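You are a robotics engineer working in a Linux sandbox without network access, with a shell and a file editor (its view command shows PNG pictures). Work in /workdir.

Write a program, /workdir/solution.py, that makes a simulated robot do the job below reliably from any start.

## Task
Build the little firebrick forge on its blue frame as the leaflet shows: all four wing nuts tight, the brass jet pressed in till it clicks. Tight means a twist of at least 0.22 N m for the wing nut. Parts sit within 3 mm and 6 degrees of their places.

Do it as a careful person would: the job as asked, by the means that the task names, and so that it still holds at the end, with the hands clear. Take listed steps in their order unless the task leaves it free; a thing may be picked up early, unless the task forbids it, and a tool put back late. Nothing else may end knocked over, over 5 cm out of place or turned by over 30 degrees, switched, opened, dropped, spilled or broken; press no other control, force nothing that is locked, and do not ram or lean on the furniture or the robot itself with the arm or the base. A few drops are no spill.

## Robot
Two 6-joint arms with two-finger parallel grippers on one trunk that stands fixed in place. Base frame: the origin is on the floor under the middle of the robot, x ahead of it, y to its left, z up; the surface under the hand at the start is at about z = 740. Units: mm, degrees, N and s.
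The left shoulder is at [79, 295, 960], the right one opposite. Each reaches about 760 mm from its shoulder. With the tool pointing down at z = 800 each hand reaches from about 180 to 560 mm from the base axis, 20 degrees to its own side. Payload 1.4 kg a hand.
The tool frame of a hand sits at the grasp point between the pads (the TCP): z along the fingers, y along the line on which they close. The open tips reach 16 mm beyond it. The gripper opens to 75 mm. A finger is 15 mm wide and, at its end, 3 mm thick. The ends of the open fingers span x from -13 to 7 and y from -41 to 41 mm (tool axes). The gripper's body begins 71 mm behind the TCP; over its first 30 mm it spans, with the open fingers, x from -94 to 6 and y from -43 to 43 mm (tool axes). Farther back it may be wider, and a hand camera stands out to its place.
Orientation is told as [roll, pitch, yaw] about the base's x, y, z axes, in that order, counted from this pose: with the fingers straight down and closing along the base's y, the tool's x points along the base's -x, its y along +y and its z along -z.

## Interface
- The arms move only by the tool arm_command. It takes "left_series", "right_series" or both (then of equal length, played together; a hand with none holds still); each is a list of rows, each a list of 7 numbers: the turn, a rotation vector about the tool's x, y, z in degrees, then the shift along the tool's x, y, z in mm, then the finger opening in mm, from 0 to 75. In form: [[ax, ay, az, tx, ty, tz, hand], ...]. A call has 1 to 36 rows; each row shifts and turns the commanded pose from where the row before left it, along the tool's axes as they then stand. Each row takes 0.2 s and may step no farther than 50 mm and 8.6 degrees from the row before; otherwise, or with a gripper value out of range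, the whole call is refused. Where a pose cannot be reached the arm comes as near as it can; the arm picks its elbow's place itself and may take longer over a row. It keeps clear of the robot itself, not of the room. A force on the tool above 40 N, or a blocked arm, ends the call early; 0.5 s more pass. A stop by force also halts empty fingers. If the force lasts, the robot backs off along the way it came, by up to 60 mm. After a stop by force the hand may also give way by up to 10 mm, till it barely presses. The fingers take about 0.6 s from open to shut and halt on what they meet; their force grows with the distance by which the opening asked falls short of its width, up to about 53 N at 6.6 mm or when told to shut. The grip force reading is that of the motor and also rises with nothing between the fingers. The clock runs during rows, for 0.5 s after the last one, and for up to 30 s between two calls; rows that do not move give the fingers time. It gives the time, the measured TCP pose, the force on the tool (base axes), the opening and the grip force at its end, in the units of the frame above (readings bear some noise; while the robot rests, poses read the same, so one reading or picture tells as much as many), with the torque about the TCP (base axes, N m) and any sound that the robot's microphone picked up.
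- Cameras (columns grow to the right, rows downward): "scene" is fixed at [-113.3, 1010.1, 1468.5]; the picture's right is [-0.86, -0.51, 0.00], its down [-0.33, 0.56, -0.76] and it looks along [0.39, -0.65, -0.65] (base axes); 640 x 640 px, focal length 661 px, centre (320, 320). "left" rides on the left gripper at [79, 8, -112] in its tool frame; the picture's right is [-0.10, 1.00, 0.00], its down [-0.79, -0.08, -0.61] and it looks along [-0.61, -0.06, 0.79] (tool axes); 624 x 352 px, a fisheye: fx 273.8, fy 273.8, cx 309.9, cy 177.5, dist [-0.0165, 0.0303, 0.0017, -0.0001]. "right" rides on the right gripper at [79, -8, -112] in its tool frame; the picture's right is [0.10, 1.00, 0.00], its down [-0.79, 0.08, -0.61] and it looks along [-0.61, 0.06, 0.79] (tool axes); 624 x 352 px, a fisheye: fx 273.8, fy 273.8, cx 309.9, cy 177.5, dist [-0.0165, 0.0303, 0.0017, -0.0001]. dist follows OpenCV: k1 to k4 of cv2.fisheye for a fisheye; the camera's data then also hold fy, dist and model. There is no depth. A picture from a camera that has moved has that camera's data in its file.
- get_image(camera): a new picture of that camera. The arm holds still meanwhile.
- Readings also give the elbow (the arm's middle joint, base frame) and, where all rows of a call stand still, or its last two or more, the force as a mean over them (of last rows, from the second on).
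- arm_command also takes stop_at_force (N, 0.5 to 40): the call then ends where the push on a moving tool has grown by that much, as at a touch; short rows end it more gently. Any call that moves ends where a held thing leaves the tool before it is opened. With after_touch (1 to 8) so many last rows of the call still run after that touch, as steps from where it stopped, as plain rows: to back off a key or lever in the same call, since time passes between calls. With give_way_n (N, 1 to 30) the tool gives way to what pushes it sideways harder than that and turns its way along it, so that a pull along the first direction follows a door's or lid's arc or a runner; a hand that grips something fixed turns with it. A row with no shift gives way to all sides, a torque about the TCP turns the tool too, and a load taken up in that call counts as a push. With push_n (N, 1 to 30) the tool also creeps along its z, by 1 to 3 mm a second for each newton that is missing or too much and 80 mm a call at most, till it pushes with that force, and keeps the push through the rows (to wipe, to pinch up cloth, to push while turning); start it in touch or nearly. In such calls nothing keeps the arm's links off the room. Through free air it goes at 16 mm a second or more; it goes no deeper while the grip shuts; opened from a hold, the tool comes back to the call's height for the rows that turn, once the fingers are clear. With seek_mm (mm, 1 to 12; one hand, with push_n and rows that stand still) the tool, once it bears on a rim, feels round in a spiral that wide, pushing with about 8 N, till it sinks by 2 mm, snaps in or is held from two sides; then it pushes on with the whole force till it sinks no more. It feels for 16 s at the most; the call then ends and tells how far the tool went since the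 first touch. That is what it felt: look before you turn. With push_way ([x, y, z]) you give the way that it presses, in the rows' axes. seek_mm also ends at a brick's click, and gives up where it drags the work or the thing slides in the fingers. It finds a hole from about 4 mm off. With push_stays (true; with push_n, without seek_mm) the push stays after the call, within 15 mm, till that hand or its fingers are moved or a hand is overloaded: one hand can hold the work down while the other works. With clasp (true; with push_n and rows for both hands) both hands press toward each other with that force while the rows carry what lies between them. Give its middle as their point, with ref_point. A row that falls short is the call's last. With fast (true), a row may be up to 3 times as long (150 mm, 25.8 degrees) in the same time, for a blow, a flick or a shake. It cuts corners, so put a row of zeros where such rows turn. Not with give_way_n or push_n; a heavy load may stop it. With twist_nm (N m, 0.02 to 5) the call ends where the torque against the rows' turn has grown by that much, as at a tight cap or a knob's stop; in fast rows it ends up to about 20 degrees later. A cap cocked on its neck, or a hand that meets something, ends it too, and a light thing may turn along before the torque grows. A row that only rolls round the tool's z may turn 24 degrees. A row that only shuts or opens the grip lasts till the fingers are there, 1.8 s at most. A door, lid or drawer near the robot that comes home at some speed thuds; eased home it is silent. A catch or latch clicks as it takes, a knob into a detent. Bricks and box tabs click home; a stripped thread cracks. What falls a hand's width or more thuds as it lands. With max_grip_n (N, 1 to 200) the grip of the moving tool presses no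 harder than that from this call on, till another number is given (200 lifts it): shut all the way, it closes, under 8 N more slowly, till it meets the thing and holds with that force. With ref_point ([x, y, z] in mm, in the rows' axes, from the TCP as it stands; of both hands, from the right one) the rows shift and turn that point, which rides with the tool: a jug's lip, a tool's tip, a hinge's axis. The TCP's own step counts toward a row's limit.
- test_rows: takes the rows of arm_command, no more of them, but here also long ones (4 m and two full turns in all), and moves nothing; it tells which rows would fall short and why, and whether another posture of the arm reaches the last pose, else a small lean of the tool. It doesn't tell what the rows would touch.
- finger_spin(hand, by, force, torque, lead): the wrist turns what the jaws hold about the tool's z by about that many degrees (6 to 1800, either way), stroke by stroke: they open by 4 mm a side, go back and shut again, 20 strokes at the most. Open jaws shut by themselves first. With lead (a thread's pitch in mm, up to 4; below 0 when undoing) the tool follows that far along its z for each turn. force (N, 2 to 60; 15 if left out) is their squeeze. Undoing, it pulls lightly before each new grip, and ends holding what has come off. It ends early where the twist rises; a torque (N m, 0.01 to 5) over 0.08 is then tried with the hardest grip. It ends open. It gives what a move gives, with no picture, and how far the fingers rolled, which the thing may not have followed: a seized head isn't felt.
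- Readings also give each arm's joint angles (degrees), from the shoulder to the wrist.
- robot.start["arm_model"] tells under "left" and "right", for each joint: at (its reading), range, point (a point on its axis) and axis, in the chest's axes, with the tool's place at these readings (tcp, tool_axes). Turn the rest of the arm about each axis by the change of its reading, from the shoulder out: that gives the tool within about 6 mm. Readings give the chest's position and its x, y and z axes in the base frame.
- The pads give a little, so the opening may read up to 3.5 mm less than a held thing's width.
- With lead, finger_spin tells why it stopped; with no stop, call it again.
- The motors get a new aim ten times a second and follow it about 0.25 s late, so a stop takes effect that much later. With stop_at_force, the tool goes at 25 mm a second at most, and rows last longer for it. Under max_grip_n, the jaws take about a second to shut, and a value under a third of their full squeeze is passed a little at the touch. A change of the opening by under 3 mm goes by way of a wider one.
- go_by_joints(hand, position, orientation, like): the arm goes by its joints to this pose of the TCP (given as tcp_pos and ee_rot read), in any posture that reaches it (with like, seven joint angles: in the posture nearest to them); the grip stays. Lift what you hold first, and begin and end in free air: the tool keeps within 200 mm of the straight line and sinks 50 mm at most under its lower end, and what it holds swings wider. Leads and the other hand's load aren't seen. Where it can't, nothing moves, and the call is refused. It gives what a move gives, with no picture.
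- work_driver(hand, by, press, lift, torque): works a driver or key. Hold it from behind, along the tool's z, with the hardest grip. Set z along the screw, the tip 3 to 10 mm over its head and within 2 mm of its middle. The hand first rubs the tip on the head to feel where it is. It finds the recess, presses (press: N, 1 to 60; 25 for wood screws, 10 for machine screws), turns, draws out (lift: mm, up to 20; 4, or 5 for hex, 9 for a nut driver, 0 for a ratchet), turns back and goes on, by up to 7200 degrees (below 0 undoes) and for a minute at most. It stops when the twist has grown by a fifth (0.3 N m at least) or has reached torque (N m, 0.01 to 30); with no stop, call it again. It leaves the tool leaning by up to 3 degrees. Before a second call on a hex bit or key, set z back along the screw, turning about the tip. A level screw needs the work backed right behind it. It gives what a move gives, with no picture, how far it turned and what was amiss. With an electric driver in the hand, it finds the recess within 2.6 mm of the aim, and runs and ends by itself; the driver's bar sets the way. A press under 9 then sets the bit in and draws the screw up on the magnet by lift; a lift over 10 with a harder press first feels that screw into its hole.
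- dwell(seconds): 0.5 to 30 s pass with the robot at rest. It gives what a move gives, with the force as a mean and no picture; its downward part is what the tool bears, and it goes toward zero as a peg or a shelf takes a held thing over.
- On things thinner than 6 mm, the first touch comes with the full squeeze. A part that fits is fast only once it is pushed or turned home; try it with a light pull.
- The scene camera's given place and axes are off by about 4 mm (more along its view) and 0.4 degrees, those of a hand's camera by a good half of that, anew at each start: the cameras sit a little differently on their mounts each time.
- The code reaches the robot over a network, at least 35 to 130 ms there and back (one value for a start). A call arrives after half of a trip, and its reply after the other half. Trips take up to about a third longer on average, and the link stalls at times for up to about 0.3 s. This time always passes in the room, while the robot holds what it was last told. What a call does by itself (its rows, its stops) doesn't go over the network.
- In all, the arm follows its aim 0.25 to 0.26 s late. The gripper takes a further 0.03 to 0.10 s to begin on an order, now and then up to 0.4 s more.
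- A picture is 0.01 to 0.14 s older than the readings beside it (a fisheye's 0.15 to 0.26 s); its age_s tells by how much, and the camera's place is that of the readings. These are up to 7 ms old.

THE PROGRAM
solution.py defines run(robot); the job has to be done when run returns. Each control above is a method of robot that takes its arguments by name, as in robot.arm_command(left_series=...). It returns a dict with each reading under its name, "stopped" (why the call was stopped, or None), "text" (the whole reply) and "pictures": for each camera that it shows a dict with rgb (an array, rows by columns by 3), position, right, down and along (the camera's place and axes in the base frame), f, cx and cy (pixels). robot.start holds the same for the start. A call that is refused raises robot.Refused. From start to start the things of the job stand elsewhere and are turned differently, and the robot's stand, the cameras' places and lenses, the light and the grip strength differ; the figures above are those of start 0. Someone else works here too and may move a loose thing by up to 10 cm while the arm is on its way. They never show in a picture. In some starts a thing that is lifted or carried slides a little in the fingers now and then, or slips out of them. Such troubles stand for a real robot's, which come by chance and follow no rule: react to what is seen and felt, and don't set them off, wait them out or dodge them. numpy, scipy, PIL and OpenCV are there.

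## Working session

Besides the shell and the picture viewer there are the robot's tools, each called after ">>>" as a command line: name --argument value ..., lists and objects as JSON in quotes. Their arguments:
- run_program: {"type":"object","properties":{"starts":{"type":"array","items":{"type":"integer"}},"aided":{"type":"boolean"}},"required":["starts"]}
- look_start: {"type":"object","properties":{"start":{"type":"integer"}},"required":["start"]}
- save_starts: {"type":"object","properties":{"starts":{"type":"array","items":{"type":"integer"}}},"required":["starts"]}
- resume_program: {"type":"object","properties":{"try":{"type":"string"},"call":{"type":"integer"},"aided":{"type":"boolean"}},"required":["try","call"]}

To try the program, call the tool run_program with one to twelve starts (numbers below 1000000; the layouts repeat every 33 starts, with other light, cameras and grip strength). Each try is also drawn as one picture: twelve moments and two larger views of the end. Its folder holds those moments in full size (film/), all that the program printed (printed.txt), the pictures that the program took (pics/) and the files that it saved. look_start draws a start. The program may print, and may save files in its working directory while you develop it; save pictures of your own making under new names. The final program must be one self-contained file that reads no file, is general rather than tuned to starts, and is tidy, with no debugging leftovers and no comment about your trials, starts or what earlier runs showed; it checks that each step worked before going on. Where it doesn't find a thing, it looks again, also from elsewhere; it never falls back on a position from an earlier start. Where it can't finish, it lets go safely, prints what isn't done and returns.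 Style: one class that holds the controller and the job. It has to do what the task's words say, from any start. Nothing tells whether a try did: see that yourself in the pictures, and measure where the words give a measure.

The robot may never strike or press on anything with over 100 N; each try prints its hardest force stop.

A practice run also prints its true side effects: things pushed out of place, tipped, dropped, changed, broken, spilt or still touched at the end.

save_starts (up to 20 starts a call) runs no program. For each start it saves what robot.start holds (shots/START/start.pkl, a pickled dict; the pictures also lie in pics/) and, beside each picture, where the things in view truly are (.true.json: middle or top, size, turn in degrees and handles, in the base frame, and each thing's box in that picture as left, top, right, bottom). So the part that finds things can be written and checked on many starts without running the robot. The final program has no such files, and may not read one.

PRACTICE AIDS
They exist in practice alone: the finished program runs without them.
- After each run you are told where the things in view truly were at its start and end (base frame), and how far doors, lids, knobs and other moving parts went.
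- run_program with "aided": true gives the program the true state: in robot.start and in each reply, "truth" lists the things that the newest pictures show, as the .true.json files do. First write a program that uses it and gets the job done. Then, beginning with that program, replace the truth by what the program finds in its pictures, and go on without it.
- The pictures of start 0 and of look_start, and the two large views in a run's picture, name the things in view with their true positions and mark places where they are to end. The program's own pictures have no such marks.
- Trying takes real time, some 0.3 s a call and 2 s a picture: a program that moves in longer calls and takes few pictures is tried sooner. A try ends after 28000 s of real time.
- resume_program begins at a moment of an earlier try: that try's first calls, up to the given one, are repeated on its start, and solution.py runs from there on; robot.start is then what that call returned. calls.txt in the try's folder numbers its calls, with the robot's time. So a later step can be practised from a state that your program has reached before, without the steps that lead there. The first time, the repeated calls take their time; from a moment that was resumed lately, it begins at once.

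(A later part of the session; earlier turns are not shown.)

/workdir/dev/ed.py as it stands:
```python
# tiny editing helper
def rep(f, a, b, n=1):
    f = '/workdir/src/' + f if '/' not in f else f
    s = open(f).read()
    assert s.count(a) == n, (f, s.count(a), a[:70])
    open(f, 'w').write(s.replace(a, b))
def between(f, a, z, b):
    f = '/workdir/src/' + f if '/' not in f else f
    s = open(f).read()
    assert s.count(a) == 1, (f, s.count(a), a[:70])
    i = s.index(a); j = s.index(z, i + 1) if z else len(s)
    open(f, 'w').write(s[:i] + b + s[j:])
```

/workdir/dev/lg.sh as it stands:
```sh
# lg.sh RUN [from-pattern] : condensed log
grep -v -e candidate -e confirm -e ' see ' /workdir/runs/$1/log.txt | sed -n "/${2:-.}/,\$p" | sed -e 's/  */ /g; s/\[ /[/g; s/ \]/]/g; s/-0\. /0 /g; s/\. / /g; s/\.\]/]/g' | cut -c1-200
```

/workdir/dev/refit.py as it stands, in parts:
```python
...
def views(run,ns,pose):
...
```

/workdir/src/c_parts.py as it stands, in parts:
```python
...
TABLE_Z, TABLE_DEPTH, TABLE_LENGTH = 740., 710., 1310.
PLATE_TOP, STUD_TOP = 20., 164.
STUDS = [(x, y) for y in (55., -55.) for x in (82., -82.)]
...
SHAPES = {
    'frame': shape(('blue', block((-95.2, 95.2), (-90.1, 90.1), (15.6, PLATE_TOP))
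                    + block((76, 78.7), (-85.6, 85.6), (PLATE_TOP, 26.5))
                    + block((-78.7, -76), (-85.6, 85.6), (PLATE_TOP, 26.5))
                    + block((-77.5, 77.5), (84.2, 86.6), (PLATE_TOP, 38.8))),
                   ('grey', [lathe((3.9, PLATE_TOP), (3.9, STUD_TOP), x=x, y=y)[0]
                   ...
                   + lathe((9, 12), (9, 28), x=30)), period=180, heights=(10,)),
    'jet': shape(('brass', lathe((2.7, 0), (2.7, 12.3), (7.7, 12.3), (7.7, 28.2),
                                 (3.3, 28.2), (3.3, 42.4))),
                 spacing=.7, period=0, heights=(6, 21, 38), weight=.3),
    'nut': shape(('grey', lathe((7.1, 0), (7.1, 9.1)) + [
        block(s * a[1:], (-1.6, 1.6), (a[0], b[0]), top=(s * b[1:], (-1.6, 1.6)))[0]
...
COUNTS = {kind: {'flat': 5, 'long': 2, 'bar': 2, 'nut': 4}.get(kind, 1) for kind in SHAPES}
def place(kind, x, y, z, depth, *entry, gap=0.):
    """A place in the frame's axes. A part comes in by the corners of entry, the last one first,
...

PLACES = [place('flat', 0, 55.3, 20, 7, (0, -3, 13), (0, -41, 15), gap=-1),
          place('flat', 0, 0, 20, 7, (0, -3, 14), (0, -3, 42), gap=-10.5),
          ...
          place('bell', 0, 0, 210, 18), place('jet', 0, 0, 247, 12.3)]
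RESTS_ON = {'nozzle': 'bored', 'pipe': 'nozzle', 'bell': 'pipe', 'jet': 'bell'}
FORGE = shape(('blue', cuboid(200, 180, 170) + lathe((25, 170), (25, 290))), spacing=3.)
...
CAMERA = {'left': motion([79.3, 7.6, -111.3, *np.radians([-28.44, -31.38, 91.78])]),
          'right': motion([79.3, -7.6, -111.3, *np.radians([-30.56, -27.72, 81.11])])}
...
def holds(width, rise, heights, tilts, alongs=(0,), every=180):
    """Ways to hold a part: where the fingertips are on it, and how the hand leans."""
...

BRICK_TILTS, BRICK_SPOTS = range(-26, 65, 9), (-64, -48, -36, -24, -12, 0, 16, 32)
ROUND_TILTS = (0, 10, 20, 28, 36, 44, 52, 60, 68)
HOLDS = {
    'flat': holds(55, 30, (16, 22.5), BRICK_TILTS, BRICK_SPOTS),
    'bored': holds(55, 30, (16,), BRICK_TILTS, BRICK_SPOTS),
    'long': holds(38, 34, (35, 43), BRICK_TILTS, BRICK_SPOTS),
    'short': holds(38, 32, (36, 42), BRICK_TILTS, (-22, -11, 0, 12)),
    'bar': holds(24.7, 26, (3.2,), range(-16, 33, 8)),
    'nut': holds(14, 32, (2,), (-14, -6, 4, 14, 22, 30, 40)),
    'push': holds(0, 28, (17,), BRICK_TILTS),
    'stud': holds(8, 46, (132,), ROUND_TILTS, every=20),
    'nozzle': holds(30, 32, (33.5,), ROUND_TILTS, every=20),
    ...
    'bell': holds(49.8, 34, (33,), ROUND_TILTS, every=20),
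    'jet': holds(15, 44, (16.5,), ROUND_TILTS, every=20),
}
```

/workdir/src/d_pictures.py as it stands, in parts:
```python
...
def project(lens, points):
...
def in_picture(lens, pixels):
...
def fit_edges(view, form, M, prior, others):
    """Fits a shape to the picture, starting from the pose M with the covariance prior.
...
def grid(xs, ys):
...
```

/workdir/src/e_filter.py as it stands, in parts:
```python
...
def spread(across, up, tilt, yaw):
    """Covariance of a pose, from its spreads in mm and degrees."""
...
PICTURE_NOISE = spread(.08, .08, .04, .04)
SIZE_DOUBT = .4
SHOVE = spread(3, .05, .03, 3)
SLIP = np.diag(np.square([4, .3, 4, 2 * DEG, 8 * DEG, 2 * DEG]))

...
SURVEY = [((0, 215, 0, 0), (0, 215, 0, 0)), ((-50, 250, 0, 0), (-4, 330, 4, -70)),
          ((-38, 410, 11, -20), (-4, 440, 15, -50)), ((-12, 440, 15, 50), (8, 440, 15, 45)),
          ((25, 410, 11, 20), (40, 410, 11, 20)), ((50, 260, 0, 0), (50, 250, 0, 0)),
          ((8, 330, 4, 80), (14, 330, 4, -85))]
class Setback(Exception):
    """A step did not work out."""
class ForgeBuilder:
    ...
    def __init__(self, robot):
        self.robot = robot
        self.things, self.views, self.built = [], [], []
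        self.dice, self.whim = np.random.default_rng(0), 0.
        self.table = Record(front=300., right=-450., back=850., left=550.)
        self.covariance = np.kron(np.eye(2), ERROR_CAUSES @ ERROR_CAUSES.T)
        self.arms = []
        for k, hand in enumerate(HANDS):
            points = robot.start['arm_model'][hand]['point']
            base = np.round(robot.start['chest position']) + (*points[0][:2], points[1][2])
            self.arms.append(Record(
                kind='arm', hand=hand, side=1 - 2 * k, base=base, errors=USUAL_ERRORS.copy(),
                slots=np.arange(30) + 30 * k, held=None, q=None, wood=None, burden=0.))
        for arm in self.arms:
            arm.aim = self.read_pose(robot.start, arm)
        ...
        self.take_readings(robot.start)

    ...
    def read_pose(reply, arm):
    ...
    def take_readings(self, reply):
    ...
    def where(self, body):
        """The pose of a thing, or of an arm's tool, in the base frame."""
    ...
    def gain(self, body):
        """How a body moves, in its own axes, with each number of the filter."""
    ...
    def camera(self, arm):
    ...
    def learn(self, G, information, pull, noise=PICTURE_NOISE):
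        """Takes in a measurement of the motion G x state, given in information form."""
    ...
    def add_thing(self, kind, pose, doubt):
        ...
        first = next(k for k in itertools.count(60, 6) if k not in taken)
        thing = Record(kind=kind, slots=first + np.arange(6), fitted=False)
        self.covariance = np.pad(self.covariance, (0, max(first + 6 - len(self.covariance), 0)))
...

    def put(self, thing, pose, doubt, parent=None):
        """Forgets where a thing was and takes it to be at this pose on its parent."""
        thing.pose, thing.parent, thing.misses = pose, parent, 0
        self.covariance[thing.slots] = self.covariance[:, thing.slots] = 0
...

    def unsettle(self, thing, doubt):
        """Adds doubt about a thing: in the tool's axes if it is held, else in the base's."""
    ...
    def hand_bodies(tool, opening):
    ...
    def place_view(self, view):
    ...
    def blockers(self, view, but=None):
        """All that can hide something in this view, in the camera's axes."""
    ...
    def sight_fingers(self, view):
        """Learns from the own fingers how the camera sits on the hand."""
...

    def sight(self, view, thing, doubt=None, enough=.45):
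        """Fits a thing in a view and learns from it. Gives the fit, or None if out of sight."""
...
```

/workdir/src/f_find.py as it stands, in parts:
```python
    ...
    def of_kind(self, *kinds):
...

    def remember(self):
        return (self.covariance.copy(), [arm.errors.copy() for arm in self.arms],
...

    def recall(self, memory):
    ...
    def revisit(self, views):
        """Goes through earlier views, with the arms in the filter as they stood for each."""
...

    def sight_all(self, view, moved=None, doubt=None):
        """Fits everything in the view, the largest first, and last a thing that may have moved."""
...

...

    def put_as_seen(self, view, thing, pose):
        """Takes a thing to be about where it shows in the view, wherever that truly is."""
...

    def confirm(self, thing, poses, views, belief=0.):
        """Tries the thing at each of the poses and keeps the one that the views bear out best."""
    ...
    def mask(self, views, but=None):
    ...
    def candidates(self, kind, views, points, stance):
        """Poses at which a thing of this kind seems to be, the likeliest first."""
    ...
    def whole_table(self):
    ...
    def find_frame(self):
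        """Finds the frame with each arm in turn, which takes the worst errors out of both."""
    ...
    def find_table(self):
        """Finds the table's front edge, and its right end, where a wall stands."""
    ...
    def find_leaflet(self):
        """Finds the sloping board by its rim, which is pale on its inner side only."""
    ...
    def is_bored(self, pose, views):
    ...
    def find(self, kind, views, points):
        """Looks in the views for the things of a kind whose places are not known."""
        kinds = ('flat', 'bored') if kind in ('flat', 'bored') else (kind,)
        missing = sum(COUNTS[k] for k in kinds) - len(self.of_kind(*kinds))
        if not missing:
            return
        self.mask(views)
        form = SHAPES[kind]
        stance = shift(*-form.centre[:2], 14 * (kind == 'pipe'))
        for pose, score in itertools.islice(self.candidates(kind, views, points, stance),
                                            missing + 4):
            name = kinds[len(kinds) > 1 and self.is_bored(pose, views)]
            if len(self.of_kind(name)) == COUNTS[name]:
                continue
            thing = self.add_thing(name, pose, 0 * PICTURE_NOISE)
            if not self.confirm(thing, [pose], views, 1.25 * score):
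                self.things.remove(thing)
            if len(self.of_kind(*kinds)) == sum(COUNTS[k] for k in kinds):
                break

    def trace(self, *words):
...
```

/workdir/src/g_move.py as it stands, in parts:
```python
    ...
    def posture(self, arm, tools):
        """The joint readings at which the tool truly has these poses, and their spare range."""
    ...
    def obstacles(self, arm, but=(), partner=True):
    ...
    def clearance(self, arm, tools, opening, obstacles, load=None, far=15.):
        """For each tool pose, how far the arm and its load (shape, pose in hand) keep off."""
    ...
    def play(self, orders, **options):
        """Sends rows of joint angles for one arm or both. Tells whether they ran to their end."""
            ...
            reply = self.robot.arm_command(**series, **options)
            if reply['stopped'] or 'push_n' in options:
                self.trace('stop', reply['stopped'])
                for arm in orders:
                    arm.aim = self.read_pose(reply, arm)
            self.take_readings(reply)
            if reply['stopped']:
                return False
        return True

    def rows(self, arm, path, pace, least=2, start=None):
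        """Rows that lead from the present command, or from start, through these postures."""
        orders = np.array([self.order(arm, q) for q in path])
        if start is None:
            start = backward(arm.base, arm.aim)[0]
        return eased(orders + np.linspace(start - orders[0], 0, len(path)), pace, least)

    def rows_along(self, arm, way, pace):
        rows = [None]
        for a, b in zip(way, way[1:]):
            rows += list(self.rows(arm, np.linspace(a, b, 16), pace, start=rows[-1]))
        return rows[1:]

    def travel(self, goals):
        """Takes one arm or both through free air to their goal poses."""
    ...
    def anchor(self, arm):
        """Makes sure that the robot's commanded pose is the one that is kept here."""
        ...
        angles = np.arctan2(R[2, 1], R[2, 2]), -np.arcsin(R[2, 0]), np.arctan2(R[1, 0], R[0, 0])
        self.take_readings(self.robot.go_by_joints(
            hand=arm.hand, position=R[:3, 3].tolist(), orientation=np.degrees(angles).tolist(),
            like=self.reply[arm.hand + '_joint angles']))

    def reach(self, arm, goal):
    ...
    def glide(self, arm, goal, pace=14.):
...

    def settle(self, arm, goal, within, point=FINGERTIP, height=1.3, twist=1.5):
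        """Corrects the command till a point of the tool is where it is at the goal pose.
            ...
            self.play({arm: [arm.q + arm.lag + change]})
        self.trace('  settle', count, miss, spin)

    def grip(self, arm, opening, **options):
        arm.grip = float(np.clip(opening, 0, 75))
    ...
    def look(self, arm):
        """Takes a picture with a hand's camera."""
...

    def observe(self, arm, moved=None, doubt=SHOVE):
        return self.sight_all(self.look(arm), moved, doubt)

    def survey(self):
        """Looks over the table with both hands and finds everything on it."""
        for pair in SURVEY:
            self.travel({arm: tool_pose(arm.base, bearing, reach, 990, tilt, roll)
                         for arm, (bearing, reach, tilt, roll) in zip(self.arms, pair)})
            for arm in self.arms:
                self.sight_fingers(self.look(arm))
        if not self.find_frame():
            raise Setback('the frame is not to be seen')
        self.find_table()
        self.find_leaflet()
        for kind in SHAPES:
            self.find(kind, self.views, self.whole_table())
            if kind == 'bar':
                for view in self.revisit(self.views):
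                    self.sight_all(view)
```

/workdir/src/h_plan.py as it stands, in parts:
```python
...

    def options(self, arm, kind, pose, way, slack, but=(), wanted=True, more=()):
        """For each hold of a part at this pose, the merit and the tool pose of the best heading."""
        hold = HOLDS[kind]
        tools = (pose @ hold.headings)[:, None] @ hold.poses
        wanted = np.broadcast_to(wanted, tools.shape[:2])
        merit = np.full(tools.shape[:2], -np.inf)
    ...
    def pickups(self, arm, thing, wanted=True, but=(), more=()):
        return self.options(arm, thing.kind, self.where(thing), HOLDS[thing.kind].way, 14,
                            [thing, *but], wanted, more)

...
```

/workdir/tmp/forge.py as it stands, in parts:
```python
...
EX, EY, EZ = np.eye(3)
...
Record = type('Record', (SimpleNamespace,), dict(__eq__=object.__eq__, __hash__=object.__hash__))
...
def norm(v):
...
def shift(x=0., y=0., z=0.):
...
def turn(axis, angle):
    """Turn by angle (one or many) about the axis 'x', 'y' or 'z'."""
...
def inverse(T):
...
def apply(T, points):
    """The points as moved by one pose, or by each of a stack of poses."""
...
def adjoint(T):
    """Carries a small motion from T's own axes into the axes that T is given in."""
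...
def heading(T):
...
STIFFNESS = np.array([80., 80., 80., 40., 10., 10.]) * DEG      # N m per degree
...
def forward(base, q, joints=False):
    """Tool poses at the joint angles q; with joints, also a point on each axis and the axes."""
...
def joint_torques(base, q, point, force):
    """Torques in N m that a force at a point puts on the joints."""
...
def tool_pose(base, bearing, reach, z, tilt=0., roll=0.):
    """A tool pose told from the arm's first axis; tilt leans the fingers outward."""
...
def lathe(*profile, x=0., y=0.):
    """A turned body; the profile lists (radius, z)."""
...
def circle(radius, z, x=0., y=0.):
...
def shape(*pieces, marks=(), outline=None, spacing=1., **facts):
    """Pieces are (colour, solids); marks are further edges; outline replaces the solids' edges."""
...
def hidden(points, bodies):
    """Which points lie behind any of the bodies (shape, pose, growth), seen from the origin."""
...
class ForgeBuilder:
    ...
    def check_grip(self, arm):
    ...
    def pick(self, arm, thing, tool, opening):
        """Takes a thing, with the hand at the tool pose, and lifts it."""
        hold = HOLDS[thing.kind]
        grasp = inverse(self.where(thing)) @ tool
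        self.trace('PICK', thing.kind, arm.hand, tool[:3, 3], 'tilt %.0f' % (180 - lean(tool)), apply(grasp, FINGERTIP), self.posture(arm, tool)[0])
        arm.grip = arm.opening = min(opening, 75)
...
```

```bash
cd /workdir && sh dev/lg.sh 027_start9 | head -70; sh dev/lg.sh 030_start9 | head -40
```

```text
[355 510] FETCH nut 15.25 [1, 1]
[355 510] PICK nut left [304.2 -137.8 759.6] tilt 22 [0 0 4.1] [-63.3 51.9 80.3 22 1.9 2.7]
[356 514] excess [0.2 0.3 1.2 -1.4 -0.3 -0.2]
[357 515] then [0.2 0.4 0.4 -0.3 -0.3 -0.2]
[363 519] settle 5 [0.6 2.7 -2.2] -4.91
[367 523] settle 2 [1 -1.5 0.3] -0.07
[368 524] grip 13.50
[370 525] inhand [0.1 0.3 0.5] [-0.4 -1.2 -2.3]
[370 525] CHECKPOINT picked
[372 531] inhand [-0.7 0 -0.4] [0.1 1.1 0.4]
[372 531] CHECKPOINT above
[374 534] inhand [0.2 -0.1 0.2] [-0.4 -0.1 -0.3]
[374 534] peck [0 0] [0.8 -0.4 12.3] [0.2 0.2 0] [0 0.5 0.3 0 -0.6 -0.1]
[376 536] inhand [0.1 0 0.1] [0.6 -0.6 0.4]
[376 536] peck [-0.5 0.3] [0.1 -0.8 7.8] [-0.2 -0.5 -0] [0.1 0.1 0.3 0 -0.6 -0.2]
[376 536] CHECKPOINT on
[378 539] inhand [-0.3 0 -0.2] [0.2 0.1 -0.1]
[378 539] twist [0.2 -0.2 7] [-0.3 -0.2 0] [0.2 -0.1 1.5 -0.6 -1.2 -0.8] [-0.09, -0.04, 0.09]
[380 541] inhand [0.6 -0.1 0.4] [0.2 -0.4 0.4]
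[380 541] twist [0.1 -0.6 7.1] [-0.6 0.4 0] [0.1 0.6 1.2 -0.1 -0.7 -0.6] [0.1, 0.02, 0.08]
[382 543] inhand [0.1 0.1 0.1] [0.1 -0.1 -0.5]
[382 543] twist [-0.3 -0.7 7.3] [-0.1 1 0] [0.2 1.7 0.2 0.6 -0.6 -0.8] [-0.08, -0.02, 0.07]
[384 546] inhand [0.4 -0.1 0.2] [0.3 -0.3 0.9]
[384 546] twist [-0.9 -0.2 7.4] [0.3 1.7 0] [0.1 1.2 0.9 -0.2 -0.3 -0.5] [-0.14, -0.25, 0.06]
[384 546] CHECKPOINT twisted
[386 547] inhand [0.4 -0.1 0.3] [-0.2 0.7 0.1]
[386 547] pull [-1.2 -0.1 7.8] [-0.1 1.3 0] [0 -0.1 -1.5 1.2 0 0.2] [-0.1, -0.06, -0.03]
[469 0] start 30.93 36.30 [0 -0.1 0.2 -0.1 0 0] 0.11 -0.00 -0.05
[471 768] step 28.00 30.33 35.70 [0.4 -0.9 0.4 -0.7 -1.7 -2.4] 1.07 0.45 0.34
[472 769] step 25.00 26.99 35.70 [0.2 -1.1 0.8 -1.1 -1.1 -2] 1.11 0.37 0.15
[473 770] step 22.00 22.83 35.70 [0.1 -1 0.6 -0.7 -0.7 -0.9] 0.65 0.17 0.15
[474 772] step 19.00 19.61 35.70 [0.1 -0.8 0.4 -0.6 -0.6 -0.7] 0.46 0.13 0.11
[475 772] step 16.00 16.99 35.70 [0.2 -0.9 0.8 -0.9 -0.9 -1.1] 0.64 0.20 0.07
[476 774] step 13.00 14.00 35.70 [0.1 -1 1.1 -1.3 -0.7 -1] 0.67 0.19 0.16
[477 774] step 10.00 10.74 35.70 [0.1 -0.8 1 -1.2 -0.7 -0.8] 0.50 0.15 0.12
[478 776] step 7.00 8.08 35.70 [0.1 -0.9 1.2 -1.3 -0.8 -1.1] 0.51 0.20 0.10
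[479 777] step 4.00 4.88 35.70 [0.1 -0.9 1.3 -1.4 -0.8 -0.9] 0.41 0.17 0.13
[480 778] step 1.00 2.06 35.70 [0.1 -0.8 1.3 -1.4 -0.8 -1] 0.36 0.20 0.16
[481 779] step -2.00 -0.61 35.70 [0.1 -0.7 1.1 -1.3 -1 -1.3] 0.34 0.24 0.25
[482 780] step -5.00 -3.47 35.70 [0.2 -0.6 0.9 -1 -1.1 -1.5] 0.32 0.27 0.15
[483 781] step -8.00 -6.26 35.70 [0.2 -0.4 0.5 -0.7 -1.2 -1.6] 0.32 0.30 0.28
[484 782] step -11.00 -9.10 35.70 [0.2 -0.2 0.3 -0.5 -1.2 -1.7] 0.35 0.33 0.26
[485 783] step -14.00 -12.25 35.70 [0.2 0 0.1 -0.3 -1.2 -1.6] 0.34 0.30 0.28
[486 784] step -17.00 -14.72 35.70 [0.2 0.3 -0.3 0.1 -1.3 -2.1] 0.53 0.39 0.30
[487 785] step -20.00 -17.77 35.70 [0.2 0.1 0.2 -0.4 -1.4 -2.1] 0.39 0.39 0.30
[488 786] step -23.00 -20.49 35.70 [0.2 0.4 -0.2 0.1 -1.3 -2.3] 0.59 0.42 0.42
[489 787] step -26.00 -23.47 35.70 [0.2 0.4 0.1 -0.2 -1.4 -2.3] 0.51 0.43 0.39
[490 788] step -29.00 -26.29 35.70 [0.2 0.3 0.1 -0.2 -1.4 -2.4] 0.49 0.45 0.51
[491 789] step -32.00 -28.62 35.70 [0.2 0.7 -0.5 0.5 -1.5 -3] 0.99 0.57 0.46
[492 790] step -35.00 -31.62 35.70 [0.2 0.5 -0.2 0.3 -1.4 -3] 0.85 0.57 0.58
[493 791] step -38.00 -34.83 35.70 [0.2 0.4 -0.1 0.1 -1.4 -2.9] 0.74 0.54 0.50
[494 792] step -41.00 -37.42 35.70 [0.1 0.3 0.2 -0.1 -1.3 -3.2] 0.61 0.59 0.53
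[495 793] step -44.00 -40.32 35.70 [-0.1 0.2 0.2 0 -0.6 -3.1] 0.56 0.58 0.51
[496 794] step -47.00 -42.82 35.50 [-0.1 0 0.5 -0.1 -0.4 -3.5] 0.34 0.66 0.49
[497 795] step -50.00 -45.39 35.50 [-0.1 0.2 0.2 0.2 -0.4 -4] 0.79 0.75 0.47
[498 796] step -53.00 -48.29 35.50 [0 0.4 -0.2 0.6 -0.4 -4.2] 1.28 0.78 0.57
[499 797] step -56.00 -51.34 35.30 [-0.1 0.3 0 0.4 -0.4 -4.1] 0.98 0.76 0.65
[500 798] step -59.00 -53.98 35.50 [-0.1 -0.2 0.8 -0.3 -0.4 -4.3] 0.07 0.80 0.58
[500 798] CHECKPOINT tight
[503 800] nut 0.59 -3 150.4 153| 0.58 85 150.6 193|
```

```bash
cd /workdir && ls runs/031_start9/film; grep -h heard runs/03[5-8]*/log.txt | grep arm_command | head; grep -h "stop " runs/0*/log.txt | cut -d' ' -f3- | sort | uniq -c | sort -rn | head; python - <<'E'
import cv2,glob
f=sorted(glob.glob('/workdir/runs/031_start9/film/*'))
for x in f[-3:]: print(x,cv2.imread(x).shape)
E
cat dev/lib.py | head -40; cat dev/trk.py
```

```text
00_763s.png
01_763s.png
02_763s.png
03_805s.png
04_805s.png
05_805s.png
06_805s.png
07_805s.png
08_805s.png
09_831s.png
10_831s.png
11_831s.png
[498 696] arm_command {'heard': 'snap'}
[500 697] arm_command {'heard': 'pop'}
[502 699] arm_command {'heard': 'pop'}
[504 701] arm_command {'heard': 'snap'}
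[508 702] arm_command {'heard': 'snap'}
      1 stop stopped in row 11 (left hand): the torque grew by the amount asked; the commanded pose is now the measured one
      1 stop stopped in row 10 (left hand): the held thing left the tool; the commanded pose is now the measured one
/workdir/runs/031_start9/film/09_831s.png (400, 640, 3)
/workdir/runs/031_start9/film/10_831s.png (400, 640, 3)
/workdir/runs/031_start9/film/11_831s.png (400, 640, 3)
import pickle,sys,glob,os,time
os.environ['OPENBLAS_NUM_THREADS']='1'
sys.path.insert(0,'/workdir/tmp')
from mont import mont
_src=''.join(open(f).read() for f in sorted(glob.glob('/workdir/src/*.py')))
if not os.path.exists('/workdir/tmp/forge.py') or open('/workdir/tmp/forge.py').read()!=_src: open('/workdir/tmp/forge.py','w').write(_src)
from forge import *
np.set_printoptions(precision=2,suppress=True,linewidth=220)
KIND={'forge frame':'frame','flat firebrick':'flat','bored firebrick':'bored','long firebrick':'long','short firebrick':'short','clamp bar':'bar','burner nozzle':'nozzle','burner pipe':'pipe','air bell':'bell','wing nut':'nut','burner rest':'rest'}
def truepose(t):
    k=KIND[t['name']]; return shift(*t['centre'][:2],t['foot_top_z'][0])@turn('z',t['yaw']+90*(k=='long'))
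def overlay(b,view,scale=2,things=None,crop=None):
    im=cv2.resize(view.rgb[:,:,::-1],None,fx=scale,fy=scale,interpolation=cv2.INTER_CUBIC)
    back=inverse(view.camera)
    L=[(SHAPES[t.kind],back@b.where(t),b.blockers(view,t)) for t in (things or b.things)]+[(f,back@T,[]) for f,T,g in view.robot[1:3]]
    for form,M,o in L:
        try: e=visible_edges(view.lens,form,M,o)
        except Exception as ex: continue
        for p,c in zip(((e.pixels+.5)*scale-.5).round().astype(int),e.crowded): im[p[1]:p[1]+1+scale//5,p[0]:p[0]+1+scale//5]=(255,255,0) if c else (0,255,0)
    if crop is not None:
        u=project(view.lens,apply(back,np.array(crop[0],float))); r=int(crop[1]*scale)
        im=cv2.getRectSubPix(im,(2*r,2*r),tuple(float(x) for x in np.round(u*scale)+.5))
    return im[::-1,::-1].copy()
# trk.py RUN from to kinds... : poses in the frame's axes
import sys; sys.path.insert(0,'/workdir/dev')
from ov import *
np.set_printoptions(precision=1)
for s in load(f'/workdir/runs/{sys.argv[1]}/seen.pkl'):
    if int(sys.argv[2])<=s[0]<=int(sys.argv[3]):
        F=[T for k,T in s[5] if k=='frame'][0]; B=inverse(F); o=[]
        for k,T in s[5]:
            P=B@T
            if k in sys.argv[5:] and norm(P[:2,3])<140 and P[2,3]>float(sys.argv[4]): o.append('%s %s %.1f'%(k,P[:3,3],wrap(heading(P),180)))
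        print(s[0],s[1][0],'tip',apply(B@s[3],FINGERTIP),'%.0f'%s[4],*o)
```

```bash
cd /workdir && python dev/ov.py 031_start9 2 1 999 && python dev/trk.py 031_start9 0 999 130 bar nut
```

```text
504 l tip [ 81.7 -54.7 156. ] 50 bar [  0.8  55.4 142. ] 0.1 bar [  0.8 -55.1 141.9] 0.1
504 l tip [ 81.7 -54.8 156. ] 50 bar [  0.8  55.4 142. ] 0.1 bar [  0.8 -55.1 141.9] 0.1 nut [ 81.8 -55.1 150.7] 83.1
528 l tip [ 84.  -52.2 158.8] 50 bar [  0.8  55.4 142. ] 0.1 bar [  0.9 -55.2 142. ] 0.1
528 l tip [ 84.  -52.2 158.7] 50 bar [  0.8  55.4 142. ] 0.0 bar [  0.9 -55.2 142. ] 0.0 nut [ 82.2 -54.7 153. ] 21.9
```

View /workdir/tmp/m.png

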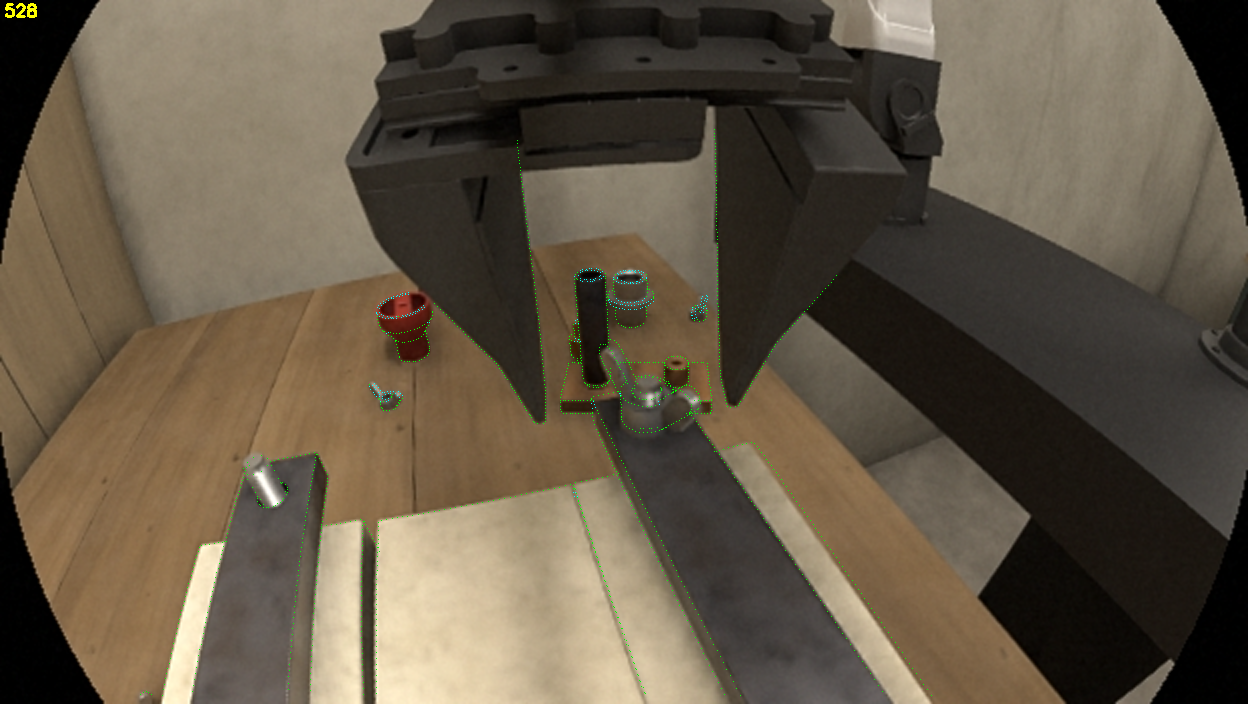

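```bash
cd /workdir && cp -r src src_bak_038 && cat > tmp/e1.py <<'E'
import sys; sys.path.insert(0,'/workdir/dev')
from ed import *
# ---- parts
between('c_parts.py',"    'jet': shape(","    'nut': shape(","""    'jet': shape(('brass', lathe((1.2, 0), (3, 3.8), (3, 12.8), (6.9, 12.8), (7.4, 13.6),
                                 (7.4, 29.6), (6.9, 30.4), (3.6, 30.4), (4.3, 34.4), (4.3, 38.8),
                                 (3.4, 43.8))),
                 outline=[circle(1.2, 0), circle(6.9, 12.8), circle(6.9, 30.4), circle(3.6, 30.4),
                          circle(3.4, 43.8)],
                 spacing=.7, period=0, heights=(6, 21, 38), weight=.3),
""")
between('c_parts.py',"PLACES = [","RESTS_ON",'''def places(far):
    """The places in the leaflet's order; far is the side of the frame that is away from the robot."""
    return [place('flat', 0, 55.5, 20, 7, (0, -3, 13), (0, -41, 15), gap=-.5),
            place('flat', 0, 0, 20, 7, (0, 0, 14), (0, 0, 42), gap=-14),
            place('flat', 0, -55.5, 20, 7, (0, 0, 14), (0, -21, 42), gap=-14),
            place('long', 56, 0, 52, 0, (0, 0, 7), (-16, 0, 16)),
            place('long', -56, 0, 52, 0, (0, 0, 7), (16, 0, 16), (20, 0, 66)),
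            place('short', 0, 63.5, 52, 57),
            place('flat', 0, 55.5 * far, 109, 0, (0, 0, 9), (0, -41 * far, 14)),
            place('bored', 0, 0, 109, 0, (0, 0, 9), (0, 0, 42), gap=-14 * far),
            place('flat', 0, -55.5 * far, 109, 0, (0, 0, 9), (0, -27 * far, 14), gap=-14 * far),
            place('bar', 0, 55 * far, 141, 23), place('bar', 0, -55 * far, 141, 23),
            *[place('nut', x, y, 157.5, 5.9) for x, y in STUDS],
            place('nozzle', 0, 0, 117.3, 23.7), place('pipe', 0, 0, 143, 20),
            place('bell', 0, 0, 210, 18), place('jet', 0, 0, 247.3, 12.8)]


''')
rep('c_parts.py',"PLATE_TOP, STUD_TOP = 20., 164.","PLATE_TOP, BAR_TOP, STUD_TOP = 20., 151., 164.")
rep('c_parts.py',"""    'push': holds(0, 28, (17,), BRICK_TILTS),
""","""    'wings': holds(50, 28, (4.5,), (14, 22, 30, 40), every=7.5),
    'push': holds(0, 32, (17,), BRICK_TILTS, (0, -19, 19)),
""")
rep('c_parts.py',"holds(15, 44, (16.5,)","holds(15, 44, (20,)")
# ---- filter
rep('e_filter.py',"self.things, self.views, self.built = [], [], []","self.things, self.views, self.built, self.clicked = [], [], {}, False")
rep('e_filter.py',"thing = Record(kind=kind, slots=first + np.arange(6), fitted=False)","thing = Record(kind=kind, slots=first + np.arange(6), fit=None)")
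rep('e_filter.py',"thing.pose, thing.parent, thing.misses = pose, parent, 0","thing.pose, thing.parent, thing.misses, thing.doubt = pose, parent, 0, np.zeros((6, 6))")
rep('e_filter.py',"SIZE_DOUBT = .4\n","")
rep('e_filter.py',"SHOVE = spread(3, .05, .03, 3)\n","SHOVE, NUDGE, WOBBLE = spread(3, .05, .03, 3), spread(1, .02, .01, 1), spread(2, .3, 1.5, 1)\n")
between('e_filter.py',"    def sight(self, view, thing",None,'''    def sight(self, view, thing, doubt=0 * SHOVE, enough=.45):
        """Fits a thing in a view and learns from it. Gives the fit, or None if out of sight."""
        self.place_view(view)
        form, M = SHAPES[thing.kind], inverse(view.camera) @ self.where(thing)
        middle, held = apply(M, form.centre), thing.parent in self.arms
        if norm(middle) > 18 * form.radius or middle[2] < -form.radius:
            return None
        G = self.gain(thing) - adjoint(inverse(M)) @ self.camera(view.arm)[1]
        size_doubt = (7 / form.radius) ** 2 if held else .4 / form.radius
        ray = np.r_[inverse(M)[:3, 3] - form.centre, 0, 0, 0] * size_doubt
        before, noise = self.covariance.copy(), PICTURE_NOISE + np.outer(ray, ray)
        self.unsettle(thing, doubt)
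        fit = fit_edges(view, form, M, G @ self.covariance @ G.T + noise, self.blockers(view, thing))
        if fit:
            fit.good &= fit.met > enough
        if fit and fit.good and (not held or fit.shown > .4):
            self.learn(G, fit.information, fit.pull, noise)
        else:
            self.covariance = before
        return fit
''')
# ---- finding
between('f_find.py',"    def sight_all(","    def put_as_seen",'''    def sight_all(self, view):
        """Fits everything in the view: the largest first, and last what may have moved."""
        def rank(thing):
            away = norm(self.where(thing)[:3, 3] - view.camera[:3, 3])
            return thing.doubt.any(), away / SHAPES[thing.kind].radius

        log = []
        for thing in sorted(self.things, key=rank):
            held = thing.parent in self.arms
            if held and thing.parent is not view.arm:
                continue
            before = self.remember() if thing.doubt.any() else None
            fit = self.sight(view, thing, thing.doubt + held * SLIP / 50)
            if fit and not fit.good and fit.count > 40:
                fit = self.sight(view, thing, SLIP if held else SHOVE + thing.doubt, .6)
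                log.append('~')
            if before and fit and fit.met < .66 and fit.count > 40 and (held or thing.kind == 'nut'):
                fit = self.second_guess(view, thing, before, max(fit.met + .08, .64)) or fit
                log.append('?')
            thing.fit = fit
            if fit and (fit.good or fit.count > 25):
                thing.misses = 0 if fit.good or fit.filled > .6 else thing.misses + 1
                if before or held or not fit.good or thing.kind == 'frame':
                    log.append('%s%s %d %.2f %.2f' % (thing.kind, '' if fit.good else '!', fit.count, fit.met, fit.filled))
                thing.doubt *= not fit.good
        self.trace('  see', *log)

    def second_guess(self, view, thing, before, enough):
        """Tries a poorly fitting thing as if it had swung in the fingers or turned on the spot."""
        pose, pad = before[2][thing], shift(z=10)
        if thing.parent in self.arms:
            poses = pad @ turn('y', [-42, -28, -14, 0, 14, 28, 42]) @ inverse(pad) @ pose
            return self.best_fit(view, thing, poses, SLIP / 2, enough, before)
        poses = pose @ turn('z', np.arange(0, 180, 22.5))
        return self.best_fit(view, thing, poses, thing.doubt + spread(0, 0, 0, 10), enough, before)

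    def best_fit(self, view, thing, poses, doubt, enough, before):
        """Fits a thing from each of the poses and learns from the best fit, if that is enough."""
        best, kept = None, self.remember()
        for pose in poses:
            self.recall(before)
            thing.pose = pose
            fit = self.sight(view, thing, doubt, enough)
            if fit and fit.good:
                best, kept, enough = fit, self.remember(), fit.met
        self.recall(kept)
        return best

''')
rep('f_find.py',"""        missing = sum(COUNTS[k] for k in kinds) - len(self.of_kind(*kinds))
        if not missing:
            return
        self.mask(views)
        form = SHAPES[kind]
        stance = shift(*-form.centre[:2], 14 * (kind == 'pipe'))
        for pose, score in itertools.islice(self.candidates(kind, views, points, stance),
                                            missing + 4):
            name = kinds[len(kinds) > 1 and self.is_bored(pose, views)]
            if len(self.of_kind(name)) == COUNTS[name]:
                continue
            thing = self.add_thing(name, pose, 0 * PICTURE_NOISE)
            if not self.confirm(thing, [pose], views, 1.25 * score):
                self.things.remove(thing)
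            if len(self.of_kind(*kinds)) == sum(COUNTS[k] for k in kinds):
                break
""","""        if not self.missing(*kinds):
            return
        self.mask(views)
        stance = shift(*-SHAPES[kind].centre[:2], 14 * (kind == 'pipe'))
        for pose, score in itertools.islice(self.candidates(kind, views, points, stance),
                                            self.missing(*kinds) + 4):
            name = kinds[len(kinds) > 1 and self.is_bored(pose, views)]
            if self.missing(name):
                thing = self.add_thing(name, pose, 0 * PICTURE_NOISE)
                if not self.confirm(thing, [pose], views, 1.25 * score):
                    self.things.remove(thing)
            if not self.missing(*kinds):
                break
""")
rep('f_find.py',"""    def remember(self):""","""    def missing(self, *kinds):
        return sum(COUNTS[kind] for kind in kinds) - len(self.of_kind(*kinds))

    def remember(self):""")
# ---- moving
rep('g_move.py',"""            if reply['stopped'] or 'push_n' in options:
                self.trace('stop', reply['stopped'])
                for arm in orders:
                    arm.aim = self.read_pose(reply, arm)
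            self.take_readings(reply)
            if reply['stopped']:
                return False
        return True
""","""            self.take_readings(reply)
            self.listen(reply)
            if reply['stopped']:
                self.trace('stop', reply['stopped'])
                for arm in orders:
                    arm.aim = forward(arm.base, arm.q)
                    self.anchor(arm)
                    self.check_grip(arm)
                return False
        return True

    def listen(self, reply):
        \"\"\"Notes the snap of the jet going home, and the pop of its coming out again.\"\"\"
        sound = str(reply.get('heard'))
        if sound.rfind('snap') != sound.rfind('pop'):
            self.clicked = sound.rfind('snap') > sound.rfind('pop')
""")
rep('g_move.py',"""        self.take_readings(self.robot.go_by_joints(
            hand=arm.hand, position=R[:3, 3].tolist(), orientation=np.degrees(angles).tolist(),
            like=self.reply[arm.hand + '_joint angles']))
""","""        try:
            reply = self.robot.go_by_joints(
                hand=arm.hand, position=R[:3, 3].tolist(), orientation=np.degrees(angles).tolist(),
                like=self.reply[arm.hand + '_joint angles'])
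        except self.robot.Refused as refusal:
            self.trace('  anchor refused', refusal)
            reply = self.robot.dwell(seconds=.5)
        self.take_readings(reply)
""")
rep('g_move.py',"""    def settle(self, arm""","""    def lift(self, arm, height, pace=14.):
        \"\"\"Raises a hand by that much, or as far as it can.\"\"\"
        poses = shift(z=np.linspace(height, 0, 12)) @ arm.tool
        spare = self.posture(arm, poses)[1]
        self.glide(arm, poses[(spare >= min(spare[-1], -1)).argmax()], pace)

    @staticmethod
    def thrust(arm, point, force):
        \"\"\"What has to be added to the joints' command for a force at a point.\"\"\"
        return joint_torques(arm.base, arm.q, point, force) / STIFFNESS

    def relax(self, arm):
        self.play({arm: [arm.q + arm.lag / 2, arm.q]})

    def settle(self, arm""")
rep('g_move.py',"""        self.trace('  settle', count, miss, spin)
""","""        self.trace('  settle', count, miss, spin)
        return norm(apply(goal, point) - apply(arm.tool, point))
""")
between('g_move.py',"    def observe(self",None,'''    def observe(self, arm, moved=None, doubt=SHOVE):
        """Looks, and tells whether a thing that may have moved by about the doubt was seen."""
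        if moved:
            moved.doubt += doubt
        self.sight_all(self.look(arm))
        return bool(moved and moved.fit and moved.fit.good)

    def survey(self):
        """Looks over the table with both hands and finds everything on it."""
        self.things, self.views = [], []
        for pair in SURVEY:
            self.travel({arm: tool_pose(arm.base, bearing, reach, 990, tilt,
                                        roll + self.dice.uniform(-20, 20) * min(self.whim, 1))
                         for arm, (bearing, reach, tilt, roll) in zip(self.arms, pair)})
            for arm in self.arms:
                self.sight_fingers(self.look(arm))
        if not self.find_frame():
            raise Setback('the frame is not to be seen')
        self.find_table()
        self.find_leaflet()
        for kind in SHAPES:
            self.find(kind, self.views, self.whole_table())
            if kind == 'bar':
                for view in self.revisit(self.views):
                    self.sight_all(view)

    def look_at(self, spot, size):
        """Looks with a free hand, from somewhere near, at an area of that size around a spot."""
        points, plans = spot + circle(size, 0)[:-1:8], []
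        bodies = [(SHAPES[t.kind], self.where(t), -1.) for t in self.things]
        for arm in self.arms:
            bearing = np.degrees(np.arctan2(*(spot - arm.base)[1::-1]))
            choices = self.dice.uniform((bearing - 25, 260, 830, 0, -70),
                                        (bearing + 25, 600, 1020, 45, 70), (150, 5))
            tools = np.array([tool_pose(arm.base, *choice) for choice in choices])
            tools = tools[(self.posture(arm, tools)[1] > 4) & (arm.held is None)]
            tools = tools[self.clearance(arm, tools, 75, self.obstacles(arm, partner=False),
                                         far=30.) > 29]
            for tool in tools:
                back = inverse(tool @ CAMERA[arm.hand])
                local = apply(back, points)
                hand = [(*body, 2.) for body in self.hand_bodies(tool, 75)]
                shown = (in_picture(self.views[0].lens, project(self.views[0].lens, local))
                         & ~hidden(local, [(form, back @ T, grow) for form, T, grow in bodies + hand]))
                plans.append((shown.mean() / max(norm(local).mean(), 230), arm, tool))
        for _, arm, tool in sorted(plans, key=lambda plan: -plan[0])[:1]:
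            arm.grip = arm.opening = 75
            self.reach(arm, tool)
            self.observe(arm)

    def search(self, kind, last):
        """Looks for a missing thing around where it was last, and then all over the table."""
        spots = self.whole_table()[35:-50:55, 45:-20:55].reshape(-1, 3)
        near = np.r_[last[:2], TABLE_Z] + np.vstack([np.zeros((2, 3)), circle(90, 0)[:-1:14]])
        for count, spot in enumerate([*near, *spots[np.argsort(norm(spots - last))]]):
            if not self.missing(kind):
                return
            self.trace('SEARCH', kind, spot)
            self.look_at(spot + 10 * EZ, 60)
            if count:
                self.find(kind, self.views[-min(count + 1, 4):],
                          grid(*(spot[:2, None] + (-220, 220))))
        if self.missing(kind):
            raise Setback(f'a {kind} is not to be found')
''')
# ---- planning
rep('h_plan.py',"""    def options(self, arm, kind, pose, way, slack, but=(), wanted=True, more=()):
        \"\"\"For each hold of a part at this pose, the merit and the tool pose of the best heading.\"\"\"
        hold = HOLDS[kind]
        tools = (pose @ hold.headings)[:, None] @ hold.poses
""","""    def options(self, arm, kind, poses, way, slack, but=(), wanted=True, more=()):
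        \"\"\"For each hold of a part, the merit and the tool pose at the best of these poses.\"\"\"
        hold = HOLDS[kind]
        tools = poses[:, None] @ hold.poses
""")
rep('h_plan.py',"""        return self.options(arm, thing.kind, self.where(thing), HOLDS[thing.kind].way, 14,
                            [thing, *but], wanted, more)""","""        hold = HOLDS[thing.kind]
        return self.options(arm, thing.kind, self.where(thing) @ hold.headings, hold.way, 14,
                            [thing, *but], wanted, more)""")
rep('c_parts.py',"""BRICK_TILTS, BRICK_SPOTS =""","""def alike(kind, target):
    \"\"\"All poses of a part that do as well as the target pose.\"\"\"
    return target @ HOLDS['stud' if kind == 'nut' else kind].headings


BRICK_TILTS, BRICK_SPOTS =""")
E
python tmp/e1.py && echo ok
```

```text
ok
```

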